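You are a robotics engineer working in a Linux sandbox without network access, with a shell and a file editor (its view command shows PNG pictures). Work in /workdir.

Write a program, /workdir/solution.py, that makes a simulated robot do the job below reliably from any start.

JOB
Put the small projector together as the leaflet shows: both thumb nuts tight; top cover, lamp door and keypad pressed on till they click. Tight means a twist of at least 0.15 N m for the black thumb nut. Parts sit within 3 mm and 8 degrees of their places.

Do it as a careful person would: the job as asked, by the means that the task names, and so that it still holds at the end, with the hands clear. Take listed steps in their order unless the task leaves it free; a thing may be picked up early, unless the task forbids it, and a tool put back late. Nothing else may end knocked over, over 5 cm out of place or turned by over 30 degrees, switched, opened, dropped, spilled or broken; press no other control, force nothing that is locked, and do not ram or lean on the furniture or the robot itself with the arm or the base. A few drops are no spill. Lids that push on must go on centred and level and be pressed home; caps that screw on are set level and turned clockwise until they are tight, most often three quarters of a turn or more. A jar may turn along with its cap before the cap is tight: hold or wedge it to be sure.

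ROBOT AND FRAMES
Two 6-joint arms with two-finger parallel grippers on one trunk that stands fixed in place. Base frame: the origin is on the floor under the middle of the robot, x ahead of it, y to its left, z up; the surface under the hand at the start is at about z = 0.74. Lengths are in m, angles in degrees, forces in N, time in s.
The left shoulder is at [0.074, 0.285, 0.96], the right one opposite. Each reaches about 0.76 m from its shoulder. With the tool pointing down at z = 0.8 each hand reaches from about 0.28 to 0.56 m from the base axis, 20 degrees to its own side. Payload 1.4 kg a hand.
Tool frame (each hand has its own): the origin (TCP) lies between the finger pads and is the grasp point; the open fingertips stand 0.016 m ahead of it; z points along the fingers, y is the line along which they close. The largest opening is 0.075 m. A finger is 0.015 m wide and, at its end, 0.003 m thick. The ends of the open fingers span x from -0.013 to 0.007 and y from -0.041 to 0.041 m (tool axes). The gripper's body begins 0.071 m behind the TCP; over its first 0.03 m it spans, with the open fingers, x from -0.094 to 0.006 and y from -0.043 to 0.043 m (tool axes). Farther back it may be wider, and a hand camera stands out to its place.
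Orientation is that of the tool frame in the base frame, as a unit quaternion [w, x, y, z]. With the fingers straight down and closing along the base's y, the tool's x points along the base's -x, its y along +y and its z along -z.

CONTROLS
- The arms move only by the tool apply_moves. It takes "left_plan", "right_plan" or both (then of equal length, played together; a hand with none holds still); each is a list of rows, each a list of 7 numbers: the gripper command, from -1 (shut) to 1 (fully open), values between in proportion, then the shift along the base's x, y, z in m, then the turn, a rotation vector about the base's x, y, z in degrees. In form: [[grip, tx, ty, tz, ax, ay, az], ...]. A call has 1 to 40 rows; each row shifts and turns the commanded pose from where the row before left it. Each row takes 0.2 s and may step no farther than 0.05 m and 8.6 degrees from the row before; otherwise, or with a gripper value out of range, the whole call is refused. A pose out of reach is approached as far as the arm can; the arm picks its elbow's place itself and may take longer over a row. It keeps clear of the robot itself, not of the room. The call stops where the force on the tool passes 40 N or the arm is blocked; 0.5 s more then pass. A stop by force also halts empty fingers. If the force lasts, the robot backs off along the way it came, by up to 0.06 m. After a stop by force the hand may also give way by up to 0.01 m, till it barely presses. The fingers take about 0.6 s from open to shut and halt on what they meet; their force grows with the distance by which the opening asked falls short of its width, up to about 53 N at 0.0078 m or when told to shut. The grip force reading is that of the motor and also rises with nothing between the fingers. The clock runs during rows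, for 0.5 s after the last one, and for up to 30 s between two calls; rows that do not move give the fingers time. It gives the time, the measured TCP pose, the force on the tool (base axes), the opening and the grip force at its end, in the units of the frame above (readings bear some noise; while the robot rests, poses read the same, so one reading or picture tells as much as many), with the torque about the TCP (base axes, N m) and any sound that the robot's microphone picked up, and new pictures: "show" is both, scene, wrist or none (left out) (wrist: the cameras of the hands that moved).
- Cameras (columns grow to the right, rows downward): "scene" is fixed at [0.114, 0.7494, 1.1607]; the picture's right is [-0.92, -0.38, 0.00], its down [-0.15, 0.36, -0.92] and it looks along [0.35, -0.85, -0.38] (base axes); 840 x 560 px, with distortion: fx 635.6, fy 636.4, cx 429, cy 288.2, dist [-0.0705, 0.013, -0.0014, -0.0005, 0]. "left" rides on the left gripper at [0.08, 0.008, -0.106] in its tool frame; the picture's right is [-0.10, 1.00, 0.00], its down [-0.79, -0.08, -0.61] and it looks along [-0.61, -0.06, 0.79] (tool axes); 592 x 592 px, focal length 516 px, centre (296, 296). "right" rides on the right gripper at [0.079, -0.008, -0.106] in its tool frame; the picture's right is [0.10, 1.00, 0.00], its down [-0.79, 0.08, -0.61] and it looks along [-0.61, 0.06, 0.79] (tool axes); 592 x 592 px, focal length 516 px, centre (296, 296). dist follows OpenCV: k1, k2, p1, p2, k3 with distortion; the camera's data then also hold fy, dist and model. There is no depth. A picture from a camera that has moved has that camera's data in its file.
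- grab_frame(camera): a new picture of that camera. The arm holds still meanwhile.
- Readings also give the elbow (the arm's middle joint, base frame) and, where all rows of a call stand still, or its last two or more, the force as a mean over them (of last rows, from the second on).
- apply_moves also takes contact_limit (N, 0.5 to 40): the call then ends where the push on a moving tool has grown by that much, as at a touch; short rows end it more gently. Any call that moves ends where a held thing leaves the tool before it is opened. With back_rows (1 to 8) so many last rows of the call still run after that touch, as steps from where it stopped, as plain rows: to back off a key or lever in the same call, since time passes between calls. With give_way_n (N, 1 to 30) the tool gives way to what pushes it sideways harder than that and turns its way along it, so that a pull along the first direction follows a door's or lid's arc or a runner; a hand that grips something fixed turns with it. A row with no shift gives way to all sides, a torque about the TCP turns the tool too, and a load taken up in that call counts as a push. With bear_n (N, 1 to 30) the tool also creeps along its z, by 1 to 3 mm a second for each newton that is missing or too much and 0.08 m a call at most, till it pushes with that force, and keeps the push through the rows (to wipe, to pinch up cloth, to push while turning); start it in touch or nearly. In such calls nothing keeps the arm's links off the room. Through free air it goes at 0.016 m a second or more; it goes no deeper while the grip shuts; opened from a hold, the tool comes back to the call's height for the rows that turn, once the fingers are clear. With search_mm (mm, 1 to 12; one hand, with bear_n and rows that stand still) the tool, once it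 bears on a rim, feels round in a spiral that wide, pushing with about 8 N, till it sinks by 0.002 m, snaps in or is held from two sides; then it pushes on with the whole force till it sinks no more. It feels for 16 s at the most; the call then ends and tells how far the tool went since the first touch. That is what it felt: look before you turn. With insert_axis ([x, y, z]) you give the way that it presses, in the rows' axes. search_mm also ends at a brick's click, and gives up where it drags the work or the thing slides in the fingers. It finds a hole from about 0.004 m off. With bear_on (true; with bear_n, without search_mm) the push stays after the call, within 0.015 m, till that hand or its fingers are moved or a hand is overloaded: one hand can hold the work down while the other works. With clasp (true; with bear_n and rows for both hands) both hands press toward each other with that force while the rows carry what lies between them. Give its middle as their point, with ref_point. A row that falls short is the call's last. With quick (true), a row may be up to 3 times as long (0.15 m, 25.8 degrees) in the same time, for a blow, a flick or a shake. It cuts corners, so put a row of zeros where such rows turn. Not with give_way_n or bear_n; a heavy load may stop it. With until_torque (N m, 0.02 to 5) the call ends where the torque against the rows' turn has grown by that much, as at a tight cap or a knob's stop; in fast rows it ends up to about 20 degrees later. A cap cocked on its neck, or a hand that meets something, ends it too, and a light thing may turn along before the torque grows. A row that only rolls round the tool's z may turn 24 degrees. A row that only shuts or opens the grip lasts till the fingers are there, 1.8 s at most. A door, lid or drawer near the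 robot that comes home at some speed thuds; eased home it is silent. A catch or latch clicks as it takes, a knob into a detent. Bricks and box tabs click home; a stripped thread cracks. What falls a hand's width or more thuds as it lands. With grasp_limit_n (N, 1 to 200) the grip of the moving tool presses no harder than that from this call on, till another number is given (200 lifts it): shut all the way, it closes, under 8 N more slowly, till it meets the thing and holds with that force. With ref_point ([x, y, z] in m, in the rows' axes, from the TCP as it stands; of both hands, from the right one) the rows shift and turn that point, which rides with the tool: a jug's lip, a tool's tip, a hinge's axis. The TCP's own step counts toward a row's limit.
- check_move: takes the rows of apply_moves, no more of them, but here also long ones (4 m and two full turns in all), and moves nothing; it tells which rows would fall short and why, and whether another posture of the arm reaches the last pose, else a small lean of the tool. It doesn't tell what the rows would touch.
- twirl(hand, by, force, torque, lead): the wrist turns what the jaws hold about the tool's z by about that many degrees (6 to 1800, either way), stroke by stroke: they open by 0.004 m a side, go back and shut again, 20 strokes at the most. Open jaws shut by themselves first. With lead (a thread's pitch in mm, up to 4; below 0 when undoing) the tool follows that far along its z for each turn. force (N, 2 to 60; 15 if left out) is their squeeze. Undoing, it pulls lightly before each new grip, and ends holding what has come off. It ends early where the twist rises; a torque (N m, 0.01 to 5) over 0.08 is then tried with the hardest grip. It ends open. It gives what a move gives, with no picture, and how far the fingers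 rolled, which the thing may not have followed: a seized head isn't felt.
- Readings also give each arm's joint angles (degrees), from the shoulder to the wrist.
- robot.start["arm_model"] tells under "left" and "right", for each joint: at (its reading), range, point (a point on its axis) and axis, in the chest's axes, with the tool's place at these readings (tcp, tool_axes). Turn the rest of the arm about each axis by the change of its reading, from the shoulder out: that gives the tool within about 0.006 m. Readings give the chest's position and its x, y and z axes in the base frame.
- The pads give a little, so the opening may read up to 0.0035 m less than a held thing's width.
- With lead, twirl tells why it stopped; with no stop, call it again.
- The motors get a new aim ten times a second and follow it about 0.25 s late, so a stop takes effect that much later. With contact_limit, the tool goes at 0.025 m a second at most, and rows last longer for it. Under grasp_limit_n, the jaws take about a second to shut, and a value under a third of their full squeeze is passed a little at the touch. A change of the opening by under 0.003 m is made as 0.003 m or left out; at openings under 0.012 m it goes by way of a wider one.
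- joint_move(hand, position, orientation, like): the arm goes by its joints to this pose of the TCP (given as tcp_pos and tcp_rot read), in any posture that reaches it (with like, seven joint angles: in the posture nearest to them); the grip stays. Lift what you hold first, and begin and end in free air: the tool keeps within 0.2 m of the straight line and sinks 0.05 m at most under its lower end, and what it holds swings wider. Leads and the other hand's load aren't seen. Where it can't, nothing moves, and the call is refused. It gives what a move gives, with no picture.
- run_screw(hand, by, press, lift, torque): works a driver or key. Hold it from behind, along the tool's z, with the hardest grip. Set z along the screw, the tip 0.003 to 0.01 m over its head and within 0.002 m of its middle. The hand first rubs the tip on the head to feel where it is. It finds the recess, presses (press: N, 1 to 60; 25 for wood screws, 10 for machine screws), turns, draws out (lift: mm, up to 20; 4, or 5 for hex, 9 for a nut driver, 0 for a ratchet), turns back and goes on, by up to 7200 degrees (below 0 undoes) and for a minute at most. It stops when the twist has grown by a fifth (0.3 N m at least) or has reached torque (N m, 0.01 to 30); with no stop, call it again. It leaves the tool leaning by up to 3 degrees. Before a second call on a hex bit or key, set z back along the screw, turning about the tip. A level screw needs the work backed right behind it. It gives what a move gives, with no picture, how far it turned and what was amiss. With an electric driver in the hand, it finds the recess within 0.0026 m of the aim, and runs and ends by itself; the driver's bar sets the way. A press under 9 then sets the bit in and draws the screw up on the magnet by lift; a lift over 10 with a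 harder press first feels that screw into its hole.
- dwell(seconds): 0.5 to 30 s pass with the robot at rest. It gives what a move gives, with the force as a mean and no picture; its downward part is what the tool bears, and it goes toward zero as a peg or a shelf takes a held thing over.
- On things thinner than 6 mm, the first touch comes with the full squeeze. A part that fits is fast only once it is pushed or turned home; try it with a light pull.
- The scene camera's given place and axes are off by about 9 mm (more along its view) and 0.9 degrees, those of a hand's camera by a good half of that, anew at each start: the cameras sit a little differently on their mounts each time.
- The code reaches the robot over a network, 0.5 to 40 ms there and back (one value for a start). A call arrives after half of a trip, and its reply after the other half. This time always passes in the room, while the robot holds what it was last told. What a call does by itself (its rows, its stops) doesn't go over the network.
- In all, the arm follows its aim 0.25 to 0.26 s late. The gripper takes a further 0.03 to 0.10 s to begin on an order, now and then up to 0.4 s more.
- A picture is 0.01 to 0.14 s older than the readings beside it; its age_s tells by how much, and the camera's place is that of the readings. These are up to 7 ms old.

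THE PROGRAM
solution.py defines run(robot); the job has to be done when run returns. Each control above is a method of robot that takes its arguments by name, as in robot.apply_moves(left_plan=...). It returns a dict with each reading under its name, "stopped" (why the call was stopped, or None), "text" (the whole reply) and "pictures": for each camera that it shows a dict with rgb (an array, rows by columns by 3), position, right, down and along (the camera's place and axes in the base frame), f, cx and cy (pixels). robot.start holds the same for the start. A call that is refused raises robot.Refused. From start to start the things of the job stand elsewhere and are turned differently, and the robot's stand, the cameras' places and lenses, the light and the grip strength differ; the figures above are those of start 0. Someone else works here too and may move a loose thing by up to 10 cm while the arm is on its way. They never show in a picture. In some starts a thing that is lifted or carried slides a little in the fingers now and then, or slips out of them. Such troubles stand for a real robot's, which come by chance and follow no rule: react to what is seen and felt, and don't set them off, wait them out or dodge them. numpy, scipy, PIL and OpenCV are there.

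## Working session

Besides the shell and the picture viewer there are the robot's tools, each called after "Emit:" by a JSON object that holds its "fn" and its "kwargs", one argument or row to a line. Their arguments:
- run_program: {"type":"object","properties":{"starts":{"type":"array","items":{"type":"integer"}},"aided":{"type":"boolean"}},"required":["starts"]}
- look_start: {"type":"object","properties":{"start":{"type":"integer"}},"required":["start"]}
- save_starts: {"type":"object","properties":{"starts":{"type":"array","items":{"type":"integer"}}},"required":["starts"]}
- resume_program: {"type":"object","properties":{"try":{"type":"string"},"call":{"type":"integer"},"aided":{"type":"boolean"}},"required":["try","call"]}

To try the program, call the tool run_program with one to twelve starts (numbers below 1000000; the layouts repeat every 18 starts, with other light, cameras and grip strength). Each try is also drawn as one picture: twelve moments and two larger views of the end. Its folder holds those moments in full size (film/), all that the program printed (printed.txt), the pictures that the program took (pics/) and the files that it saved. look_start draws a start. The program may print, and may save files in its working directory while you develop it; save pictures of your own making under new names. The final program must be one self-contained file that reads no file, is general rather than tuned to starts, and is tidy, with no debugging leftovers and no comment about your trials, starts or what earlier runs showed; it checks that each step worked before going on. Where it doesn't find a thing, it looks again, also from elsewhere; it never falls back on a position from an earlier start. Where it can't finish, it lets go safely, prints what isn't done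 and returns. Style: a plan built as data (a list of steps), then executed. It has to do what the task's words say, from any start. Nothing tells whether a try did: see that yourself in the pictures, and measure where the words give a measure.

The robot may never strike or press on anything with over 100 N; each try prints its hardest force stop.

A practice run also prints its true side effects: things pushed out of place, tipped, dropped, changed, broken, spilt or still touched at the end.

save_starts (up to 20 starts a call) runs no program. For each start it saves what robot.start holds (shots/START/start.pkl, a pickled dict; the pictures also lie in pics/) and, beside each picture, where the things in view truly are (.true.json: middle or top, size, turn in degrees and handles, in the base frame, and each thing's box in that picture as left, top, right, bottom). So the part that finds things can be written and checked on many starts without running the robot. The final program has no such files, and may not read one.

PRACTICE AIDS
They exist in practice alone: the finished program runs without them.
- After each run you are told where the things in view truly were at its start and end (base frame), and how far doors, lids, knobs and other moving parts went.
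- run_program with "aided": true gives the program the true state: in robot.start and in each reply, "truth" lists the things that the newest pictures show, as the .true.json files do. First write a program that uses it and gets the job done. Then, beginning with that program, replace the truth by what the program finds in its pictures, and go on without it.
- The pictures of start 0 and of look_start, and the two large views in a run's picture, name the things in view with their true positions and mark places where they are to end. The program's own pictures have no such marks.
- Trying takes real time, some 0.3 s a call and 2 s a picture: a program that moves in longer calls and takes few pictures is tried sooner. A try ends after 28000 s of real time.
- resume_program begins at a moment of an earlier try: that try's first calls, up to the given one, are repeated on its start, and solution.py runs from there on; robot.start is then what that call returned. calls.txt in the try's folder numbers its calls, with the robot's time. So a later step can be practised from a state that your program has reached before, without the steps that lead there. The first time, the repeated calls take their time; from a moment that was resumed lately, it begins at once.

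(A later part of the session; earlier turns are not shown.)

```bash
cd /workdir && ls && wc -l src/*.py && cat mk.sh
```

```text
case_fit.pkl
case_fit2.pkl
crop.py
d0
d1
dev
err.pkl
kin0.py
layouts.txt
mk.sh
mkr.sh
mont.py
pics
runs
shots
shots0.pkl
shots1.pkl
shots6.pkl
shots8.pkl
solution.py
src
src_031
src_035
src_036
start0
t.py
v
   148 src/a_geom.py
   105 src/b_solids.py
   186 src/c_parts.py
   262 src/d_fit.py
   190 src/e_find.py
   334 src/e_map.py
   161 src/f_room.py
   280 src/g_arm.py
   456 src/h_plan.py
   248 src/i_scout.py
   428 src/j_job.py
    65 src/k_run.py
  2863 total
#!/bin/sh
cd /workdir; cat src/*.py "$@" > solution.py; python -c "import ast;ast.parse(open('solution.py').read())"
```

```bash
cd /workdir && cat src/a_geom.py src/b_solids.py src/c_parts.py
```

```text
import collections
import copy
import functools
import itertools

import numpy as np
import cv2
from scipy.spatial.transform import Rotation


# ---------------------------------------------------------------- geometry

def turn(vector):
    """Rotation matrix of a rotation vector in degrees."""
    return cv2.Rodrigues(np.radians(np.asarray(vector, float)))[0]


def turn_of(matrix):
    """Rotation vector in degrees of a rotation matrix or a pose."""
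    return Rotation.from_matrix(matrix[:3, :3]).as_rotvec(degrees=True)


def rx(a):
    c, s = np.cos(np.radians(a)), np.sin(np.radians(a))
    return np.array([[1, 0, 0], [0, c, -s], [0, s, c]])


def ry(a):
    c, s = np.cos(np.radians(a)), np.sin(np.radians(a))
    return np.array([[c, 0, s], [0, 1, 0], [-s, 0, c]])


def rz(a):
    c, s = np.cos(np.radians(a)), np.sin(np.radians(a))
    return np.array([[c, -s, 0], [s, c, 0], [0, 0, 1]])


def pose(p=(0, 0, 0), R=np.eye(3)):
    T = np.eye(4)
    T[:3, :3], T[:3, 3] = R, p
    return T


def flat(x, y, z, yaw=0.0):
    return pose((x, y, z), rz(yaw))


def inv(T):
    return pose(-T[:3, :3].T @ T[:3, 3], T[:3, :3].T)


def carry(T, points):
    return np.asarray(points, float) @ T[:3, :3].T + T[:3, 3]


def shifted(T, by):
    return pose(T[:3, 3] + by, T[:3, :3])


def raised(T, by):
    return shifted(T, (0, 0, by))


def yaw_of(T):
    return np.degrees(np.arctan2(T[1, 0] - T[0, 1], T[0, 0] + T[1, 1]))


def lean_of(T):
    return np.degrees(np.arccos(np.clip(T[2, 2], -1, 1)))


def wrap(angle, period=360.0):
    return (angle + period / 2) % period - period / 2


def length(v):
    return float(np.linalg.norm(v))


def gap_between(A, B):
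    """Distance and angle between two poses."""
    return length(A[:3, 3] - B[:3, 3]), length(turn_of(A[:3, :3] @ B[:3, :3].T))


def blend(A, B, t):
    R = turn(t * turn_of(B[:3, :3] @ A[:3, :3].T)) @ A[:3, :3]
    return pose(A[:3, 3] + t * (B[:3, 3] - A[:3, 3]), R)


# -------------------------------------------------------------- kinematics

SIDES = {"left": 1, "right": -1}
UPPER_ARM, FOREARM, FOREARM_RISE = 0.264, 0.245, 0.06
SHOULDER_OUT, WRIST_LINK, HAND_LENGTH, HAND_OFFSET = 0.02, 0.074, 0.1663, 0.044
JOINT_LOW = np.array([-148.0, -88, 2, -88, 2, -118])
JOINT_HIGH = np.array([173.0, 118, 175, 88, 178, 118])
TOOL_IN_WRIST = np.array([[0.0, 0, 1], [0, 1, 0], [-1, 0, 0]])
DOWN = np.diag([-1.0, 1, -1])


def shoulder(side):
    return np.array([0.06, 0.3 * side, 0.96])


def posture_of(side, T):
    """A tool pose, or an array of them, as heading, wrist radius, wrist height, pitch, swing and roll."""
    x, y, z, p = np.moveaxis(T[..., :3, :], (-1, -2), (0, 1))
    w = [p[k] - HAND_LENGTH * z[k] - HAND_OFFSET * x[k] - shoulder(side)[k] for k in range(3)]
    heading = np.arctan2(w[1], w[0])
    c, s = np.cos(heading), np.sin(heading)
    pitch = np.arctan2(-z[2], c * z[0] + s * z[1])
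    swing = np.arcsin(np.clip(c * z[1] - s * z[0], -1, 1))
    ahead, aside, cp, sp = c * y[0] + s * y[1], c * y[1] - s * y[0], np.cos(pitch), np.sin(pitch)
    roll = np.arctan2(sp * ahead + cp * y[2], np.cos(swing) * aside + np.sin(swing) * (sp * y[2] - cp * ahead))
    radius = np.hypot(w[0], w[1]) - SHOULDER_OUT - WRIST_LINK * cp
    return np.array([np.degrees(heading), radius, w[2] + WRIST_LINK * sp, *np.degrees([pitch, swing, roll])])


def pose_of(side, posture):
    heading, radius, height, pitch, swing, roll = posture
    R = rz(heading)
    p = shoulder(side) + R @ (radius + SHOULDER_OUT, 0, height)
    R = R @ ry(pitch)
    p = p + R[:, 0] * WRIST_LINK
    R = R @ rz(swing) @ rx(roll)
    return pose(p + R @ (HAND_LENGTH, 0, -HAND_OFFSET), R @ TOOL_IN_WRIST)


def joints_of(side, T):
    return joints_at(side, posture_of(side, T))


def joints_at(side, posture):
    """Joint angles for a posture, with the arm straight where it is out of reach."""
    heading, radius, height, pitch, swing, roll = posture
    fore = np.hypot(FOREARM, FOREARM_RISE)
    cosine = np.clip((radius ** 2 + height ** 2 - UPPER_ARM ** 2 - fore ** 2) / (2 * UPPER_ARM * fore), -1, 1)
    bend = np.arccos(cosine)
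    lift = np.degrees(np.arctan2(radius, height) - np.arctan2(fore * np.sin(bend), UPPER_ARM + fore * cosine))
    elbow = np.degrees(bend + np.arctan2(FOREARM_RISE, FOREARM))
    return np.array([-side * heading, lift, elbow, pitch - lift - elbow + 90, 90 + side * swing, -side * roll])


def tool_of(side, q):
    wrist = ry(q[1]) @ (0, 0, UPPER_ARM) + ry(q[1] + q[2] - 90) @ (FOREARM, 0, FOREARM_RISE)
    return pose_of(side, (-side * q[0], wrist[0], wrist[2], q[1] + q[2] + q[3] - 90,
                          side * (q[4] - 90), -side * q[5]))


# ------------------------------------------------------------ solid models

class Solid:
    """A convex body between two rings of corners; given in mm, kept in m."""

    def __init__(self, first, second, colour, bevel=0.0, trust=1.0):
        first, second = np.asarray(first, float), np.asarray(second, float)
        n = len(first)
        self.corners = np.vstack([first, second]) / 1000
        sides = np.cross(np.roll(second, -1, 0) - first, np.roll(first, -1, 0) - second)
        ends = [np.cross(ring, np.roll(ring, -1, 0)).sum(0) for ring in (first, second)]
        normals = np.vstack([sides, ends])
        middles = np.vstack([(first + np.roll(second, -1, 0)) / 2, first.mean(0), second.mean(0)])
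        normals *= np.sign(np.sum(normals * (middles - self.corners.mean(0) * 1000), 1))[:, None]
        self.normals = normals / np.linalg.norm(normals, axis=1)[:, None]
        self.offsets = (self.corners @ self.normals.T).max(0)
        self.colour, self.bevel, self.trust = colour, bevel / 1000, trust
        after = [(i + 1) % n for i in range(n)]
        self.edges = [(i + n * k, after[i] + n * k, i, n + k, False) for k in (0, 1) for i in range(n)]
        self.edges += [(after[i], after[i] + n, i, after[i], n > 8) for i in range(n)]

    def moved(self, T):
        other = copy.copy(self)
        other.corners, other.normals = carry(T, self.corners), self.normals @ T[:3, :3].T
        other.offsets = (other.corners @ other.normals.T).max(0)
        return other


def span_of(value):
    return sorted(value) if np.ndim(value) else (-value, value)


def prism(outline, span, colour, axis=2, bevel=0.0, trust=1.0):
    return Solid(*(np.insert(np.asarray(outline, float), axis, end, 1) for end in span_of(span)), colour, bevel, trust)


def rectangle(x, y, z):
    (x0, x1), (y0, y1) = span_of(x), span_of(y)
    return [(x0, y0, z), (x1, y0, z), (x1, y1, z), (x0, y1, z)]


def box(x, y, z, colour, bevel=0.0, trust=1.0):
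    return Solid(*(rectangle(x, y, end) for end in span_of(z)), colour, bevel, trust)


def rod(centre, radius, span, colour, axis=2, bevel=0.0, trust=1.0, n=20):
    angles = np.arange(n) * 2 * np.pi / n
    radius = radius * 2 / (1 + np.cos(np.pi / n))
    return prism(np.c_[np.cos(angles), np.sin(angles)] * radius + centre, span, colour, axis, bevel, trust)


class Shape:
    """A thing made of solids, with points along its edges."""

    def __init__(self, solids, spacing=1.2):
        self.solids = solids
        corners = np.vstack([s.corners for s in solids])
        self.low, self.high = corners.min(0), corners.max(0)
        self.corners = corners
        self.starts = np.cumsum([0] + [len(s.corners) for s in solids])[:-1]
        self.first_face = np.cumsum([0] + [len(s.normals) for s in solids])
        self.normals = np.vstack([s.normals for s in solids])
        self.colours = np.vstack([np.tile(s.colour, (len(s.normals), 1)) for s in solids]).astype(float)
        self.owner = np.repeat(np.arange(len(solids)), np.diff(self.first_face))
        rows = []
        for index, s in enumerate(solids):
            for a, b, f, g, smooth in s.edges if s.trust else ():
                along = s.corners[b] - s.corners[a]
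                size = length(along) * 1000
                if size < 0.3:
                    continue
                n = max(1, int(size / spacing))
                for t in (np.arange(n) + 0.5) / n:
                    rows.append([*(s.corners[a] + t * along), *(along / length(along)), *s.normals[f],
                                 *s.normals[g], smooth, s.bevel, s.trust, index])
        self.edge_points = np.array(rows).reshape(-1, 16)

    def cast(self, T, rays, depth):
        """Faces that rays (x/z, y/z) of a camera meet nearer than depth, which is updated."""
        faces = np.full(len(rays), -1)
        seen = carry(T, self.corners)
        if seen[:, 2].max() < 0.01:
            return faces
        spots = seen[:, :2] / np.maximum(seen[:, 2:], 1e-3)
        low, high = np.minimum.reduceat(spots, self.starts), np.maximum.reduceat(spots, self.starts)
        near = np.flatnonzero(np.all((rays >= low.min(0)) & (rays <= high.max(0)), 1))
        if not len(near):
            return faces
        u, v = rays[near].T
        ways, eye = np.c_[u, v, np.ones(len(u))] @ T[:3, :3], inv(T)[:3, 3]
        for index, s in enumerate(self.solids):
            (u0, v0), (u1, v1) = low[index], high[index]
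            k = np.flatnonzero((u >= u0) & (u <= u1) & (v >= v0) & (v <= v1))
            if not len(k):
                continue
            slope = s.normals @ ways[k].T + 1e-12
            t = (s.offsets - s.normals @ eye)[:, None] / slope
            entry = np.where(slope < 0, t, -np.inf)
            face, enter = entry.argmax(0), entry.max(0)
            hit = (enter < np.where(slope > 0, t, np.inf).min(0)) & (enter > 0) & (enter < depth[near[k]])
            depth[near[k[hit]]] = enter[hit]
            faces[near[k[hit]]] = self.first_face[index] + face[hit]
        return faces



# ---------------------------------------------- the parts and the gripper (mm)

BOTH = (1, -1)
BLACK, WHITE, FINGER_GREY = (36, 38, 41), (208, 214, 222), (62, 63, 68)
CASE_GREY, HOLDER_GREY = (172, 175, 182), (168, 172, 175)
FEET, FLOOR, BOSS, RIM, POST_TOP, STUD_TOP = 5.0, 8.0, 14.0, 23.8, 31.0, 48.0
BOARD_LEVEL, NUT_LEVEL, COVER_HEIGHT = 38.0, 39.6, 43.0
STUDS = [(-31, 36), (72, 36)]
WALLS = [(105, (72, 75)), ((-105, 14), (-75, -72)), ((56, 105), (-75, -72)), ((-105, -102), 75), ((102, 105), 75)]

# bay: middle, half size of the label, its colour, half size of the part, height of the brackets
BAYS = {
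    "wheel": ((-8, -28), (5.5, 16), (55, 58, 60), (4, 22), 12),
    "optics": ((35, -28), (22, 8), (112, 114, 118), (28, 23), 5),
    "fan": ((-88, -30), (8, 19), (50, 52, 54), (7.5, 25), 12),
    "lamp": ((-46, -34), (17, 8), (215, 115, 70), (23, 23), 5),
    "blower": ((-66, 28), (17, 8), (70, 92, 158), (23, 23), 5),
    "ballast": ((-60, 63), (22, 4), (135, 55, 55), (28, 2.5), 12),
    "mains": ((20, 36), (34, 8), (165, 137, 75), (40, 25), 5),
    "filter": ((88, -28), (6.5, 19), (215, 218, 214), (5, 25), 12),
    "speaker": ((90, 36), (7.5, 12), (95, 77, 62), (6, 18), 12),
}
SLOTS = {"fan": -84, "speaker": -42, "wheel": 0, "ballast": 42, "filter": 84}


def brackets(middle, half, span, colour, trust):
    """Four corner brackets round a part; those of a slim part join into two clips."""
    (x, y), a, b = middle, half[0] + 0.45, half[1] + 0.45
    leg_x, leg_y = (a, 4) if a < 10 else (4, b) if b < 10 else (7, 7)
    solids = []
    for s in BOTH:
        for t in BOTH:
            solids += [box((x + s * a, x + s * (a + 2.9)), (y + t * (b - leg_y), y + t * (b + 2.9)), span, colour, 0.6, trust),
                       box((x + s * (a - leg_x), x + s * (a + 2.9)), (y + t * b, y + t * (b + 2.9)), span, colour, 0.6, trust)]
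    return solids


def case_solids(parts=0):
    """The case; its floor gets less light the more parts it holds."""
    dim, wall = lambda colour: np.multiply(colour, 1 - 0.05 * parts), (FEET + 1, RIM)
    solids = [box(105, 75, (FEET, FLOOR - 0.1), CASE_GREY, trust=0), box(102, 72, (FEET + 1, FLOOR), dim(CASE_GREY), trust=0)]
    solids += [box(x, y, wall, CASE_GREY, 0.5) for x, y in WALLS]
    solids += [box((s * 95, s * 102), (t * 65, t * 72), (FEET + 1, POST_TOP), CASE_GREY, 1.4, 0.5) for s in BOTH for t in BOTH]
    for (x, y), (a, b), colour, half, height in BAYS.values():
        solids.append(box((x - a, x + a), (y - b, y + b), (FLOOR, FLOOR + 0.1), dim(colour)))
        solids += brackets((x, y), half, (FLOOR, FLOOR + height), dim(CASE_GREY) * 0.93, 0.7 - 0.03 * parts)
    for stud in STUDS:
        solids += [rod(stud, 4.2, (FLOOR, BOSS), dim(CASE_GREY), trust=0.3),
                   rod(stud, 2.4, (FLOOR, STUD_TOP), (190, 192, 195), bevel=0.8, trust=0.3, n=10)]
    return solids


def cover_solids():
    top = (COVER_HEIGHT - 3, COVER_HEIGHT)
    strips = [(104.6, (-74.6, -58)), ((-104.6, -72), (-58, -10)), ((-20, 104.6), (-58, -10)), (104.6, (-10, 22)),
              ((-104.6, 8), (22, 48)), ((52, 104.6), (22, 48)), (104.6, (48, 74.6))]
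    return ([box(x, y, top, WHITE) for x, y in strips] + [box(x, y, (0, top[0]), WHITE, 0.3) for x, y in WALLS]
            + [box((14, 56), (-75, -72), (24, top[0]), WHITE, 0.3)])


def holder_solids():
    solids = [box(38, 105, (2.7, FLOOR), HOLDER_GREY, 0.5)]
    for name, y in SLOTS.items():
        solids += brackets((0, y), sorted(BAYS[name][3], reverse=True), (FLOOR, 16), HOLDER_GREY, 0.3)
    return solids


def leaflet_solids():
    """The leaflet leans back on its stand by 30 degrees."""
    return [Solid(*(rectangle((z * 0.577, z * 0.577 + 5), 220, z) for z in (low, low + 26)), (235, 235, 235), trust=0)
            for low in range(0, 260, 26)]


def wheel_solids():
    solids = [box(22, 4, (0, 46), BLACK, 0.4), rod((0, 25), 6, 4.2, (185, 188, 188), 1, trust=0.4)]
    for k, colour in enumerate([(95, 95, 195), (80, 160, 100), (190, 95, 95)] * 2):
        arc = np.radians(60 * k + np.arange(0, 61, 15))
        for s in BOTH:
            sector = [(0, 25), *np.c_[-s * 17 * np.cos(arc), 25 + 17 * np.sin(arc)]]
            solids.append(prism(sector, (s * 3.5, s * 4.1), colour, 1, trust=0.4))
    return solids


def optics_solids():
    solids = [box(28, 23, (0, 34), (116, 122, 130), 0.6), box(20, (-2.7, 21.3), (34, 43), (110, 116, 121), trust=0.2)]
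    solids += [rod((0, 19), radius, span, colour, 1, bevel) for radius, span, colour, bevel in (
        (13, (-23, -35), BLACK, 0), (15, (-35, -44.5), (50, 54, 58), 0), (16.4, (-44.5, -60.4), (54, 58, 63), 1))]
    return solids + [rod((s * 22, -16), 2.8, (34, 35), (165, 170, 175), trust=0.2, n=10) for s in BOTH]


def mains_solids():
    solids = [box(40, 25, (0, 2), (135, 115, 72), 0.2), box(13.7, 5.3, (2, 22.5), (48, 50, 48), 0.3),
              box(10.8, 13, (2, 21.3), (165, 148, 62), 1.8, 0.5)]
    for s in BOTH:
        solids += [rod((s * 27, s * 11), 6.7, (2, 20), (58, 66, 100), bevel=0.5),
                   rod((s * 27, s * 11), 5.7, (19, 20.1), (155, 166, 175), trust=0.5),
                   box((s * 19, s * 35), (-s * 7, -s * 17), (2, 16.8), (120, 124, 126), trust=0.3)]
    return solids


def video_solids():
    solids = [box(60, 22, (0, 1.6), (60, 112, 78), 0.1), box(12, 11.7, (1.6, 16), (24, 27, 27))]
    for s in BOTH:
        solids += [box((s * 18.5, s * 31.5), (s * 3.5, s * 16.5), (1.6, 4), (40, 43, 43)),
                   box((s * 18, s * 36), (-s * 12, -s * 18), (1.6, 7), (185, 190, 172), 0.4, 0.3),
                   rod((s * 51.5, 0), 2.8, (1, 1.65), (50, 72, 90), trust=0.3)]
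    return solids


def keypad_solids():
    solids = [box(24.5, 15.5, (4.7, 11), (38, 41, 46), 1.4), box(21.5, 12.5, (0, 4.7), (12, 16, 22)),
              rod((0, 0), 5, (10, 12), (48, 88, 160))]
    return solids + [box((s * 11, s * 21), (t * 3, t * 11), (10, 12), (122, 128, 138), 0.1) for s in BOTH for t in BOTH]


class Kind:
    """A kind of thing: its title, its model, and how many turns about z leave it looking the same."""

    def __init__(self, title, solids, symmetry):
        self.title, self.shape, self.symmetry = title, Shape(solids, 0.8 if len(solids) < 12 else 1.2), symmetry
        self.size = self.shape.high - self.shape.low
        self.middle = (self.shape.high + self.shape.low) / 2


ROUND = 24
KINDS = {
    "case": Kind("bottom case", case_solids(), 1),
    "cover": Kind("top cover", cover_solids(), 1),
    "holder": Kind("module holder", holder_solids(), 1),
    "leaflet": Kind("leaflet", leaflet_solids(), 1),
    "wheel": Kind("colour wheel", wheel_solids(), 2),
    "optics": Kind("optical unit", optics_solids(), 1),
    "fan": Kind("exhaust fan", [box(25, 7.5, (0, 50), (30, 33, 37), 0.4),
                                rod((0, 25), 8, (0, -7.6), (165, 175, 180), 1, trust=0.1)], 1),
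    "lamp": Kind("lamp", [box(23, 23, (0, 35), BLACK, 0.4), box(4, 17, (35, 48), (145, 76, 46), 1),
                          rod((0, 18.6), 14.4, 23.3, (103, 150, 200), 0), box(15, 23.3, (9, 29), (108, 116, 120), trust=0)], 2),
    "ballast": Kind("ballast card", [box(28, 2.5, (0, 36), (128, 60, 60), 0.4), box(4.2, 6, (9, 32), (145, 150, 162), 0.5, 0.5)]
                    + [box((s * 6.5, s * 20), 6.1, (8.4, 28), (150, 125, 58), 0.6) for s in BOTH], 2),
    "blower": Kind("blower", [box(23, 23, (0, 15.8), (57, 79, 128), 0.5), rod((0, 0), 19, (15, 16), (64, 69, 75)),
                              rod((0, 0), 9.1, (15, 17), (180, 188, 195))], 4),
    "mains": Kind("mains board", mains_solids(), 2),
    "filter": Kind("filter", [box(25, 5, (0, 42), WHITE, 0.4), box(20.7, 5.1, (4, 37.8), (140, 143, 135))], 2),
    "speaker": Kind("loudspeaker", [box(18, 6, (0, 30), (84, 73, 70), 0.5), rod((0, 15.5), 12.1, 6.2, BLACK, 1)], 2),
    "spacer": Kind("spacer", [rod((0, 0), 6, (0, 24), (210, 218, 222)), rod((0, 0), 2.85, (23, 24.05), (113, 115, 115))], ROUND),
    "video": Kind("video board", video_solids(), 2),
    "nut": Kind("thumb nut", [rod((0, 0), 11.4, (8.4, 18), (36, 39, 43)), rod((0, 0), 7.4, (0, 8.4), (12, 15, 19)),
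                              rod((0, 0), 2.6, (17, 18.05), (7, 7, 8))], ROUND),
    "keypad": Kind("keypad", keypad_solids(), 2),
    "door": Kind("lamp door", [box(28.5, 26.5, (6, 8.2), (150, 156, 166), 0.35), box(15.2, 3.4, (8.2, 19), (150, 156, 166), 1, 0.5),
                               box(25.5, 23.5, (0, 6), (50, 58, 68), trust=0.3)], 2),
}


class Seat:
    """A part's place: what takes it, its pose there, and from what height (mm) on it is guided."""

    def __init__(self, host, spot, z, yaw, entry, depth=0.0):
        self.host, self.S = host, flat(spot[0] / 1000, spot[1] / 1000, z / 1000, yaw)
        self.entry, self.depth, self.shallow = entry / 1000, depth / 1000, entry - depth < 4.5 or host == "cover"
        self.in_case = raised(self.S, RIM / 1000 * (host == "cover"))


SEATS = {name: Seat("case", bay[0], FLOOR, 90 * (bay[3][0] < 10), bay[4]) for name, bay in BAYS.items()}
SEATS.update({f"spacer {k}": Seat("case", stud, BOSS, 0, STUD_TOP - BOSS, 12) for k, stud in enumerate(STUDS, 1)})
SEATS["video"] = Seat("case", np.mean(STUDS, 0), BOARD_LEVEL, 0, STUD_TOP - BOARD_LEVEL)
SEATS.update({f"nut {k}": Seat("case", stud, NUT_LEVEL, 0, STUD_TOP - NUT_LEVEL, 5.6) for k, stud in enumerate(STUDS, 1)})
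SEATS["cover"] = Seat("case", (0, 0), RIM, 0, POST_TOP - RIM)
SEATS["keypad"] = Seat("cover", (30, 35), COVER_HEIGHT - 4.7, 0, 4.7)
SEATS["door"] = Seat("cover", (-46, -34), COVER_HEIGHT - 6, 0, 6)

# z, x from, x to, and the y of a finger's inner and outer side beyond half the opening
FINGER_SECTIONS = [(16, -5, 7, 0, 2.5), (0, -18.7, 7.4, 0.5, 5.3), (-12.5, -29.4, 7.7, 0.9, 7.4),
                   (-30, -44, 8.1, 2, 14.1), (-45.6, -64, 8.5, 3, 20.1), (-64.4, -97, 9, 4.2, 26)]


def gripper_shape(opening, margin=0.0):
    """The fingers and their rail in the tool's frame; with a margin they only serve to hide things."""
    half = opening * 500
    solids = [box((-100, 17), 70, (-80, -68), FINGER_GREY, trust=0)]
    for s in BOTH:
        rings = [rectangle((x0 - margin, x1 + margin), (s * (half + y0 - margin), s * (half + y1 + margin)), z + margin)
                 for z, x0, x1, y0, y1 in FINGER_SECTIONS]
        solids += [Solid(rings[k], rings[k + 1], FINGER_GREY, trust=float(k < 3 and not margin)) for k in range(5)]
    return Shape(solids, 0.6)
```

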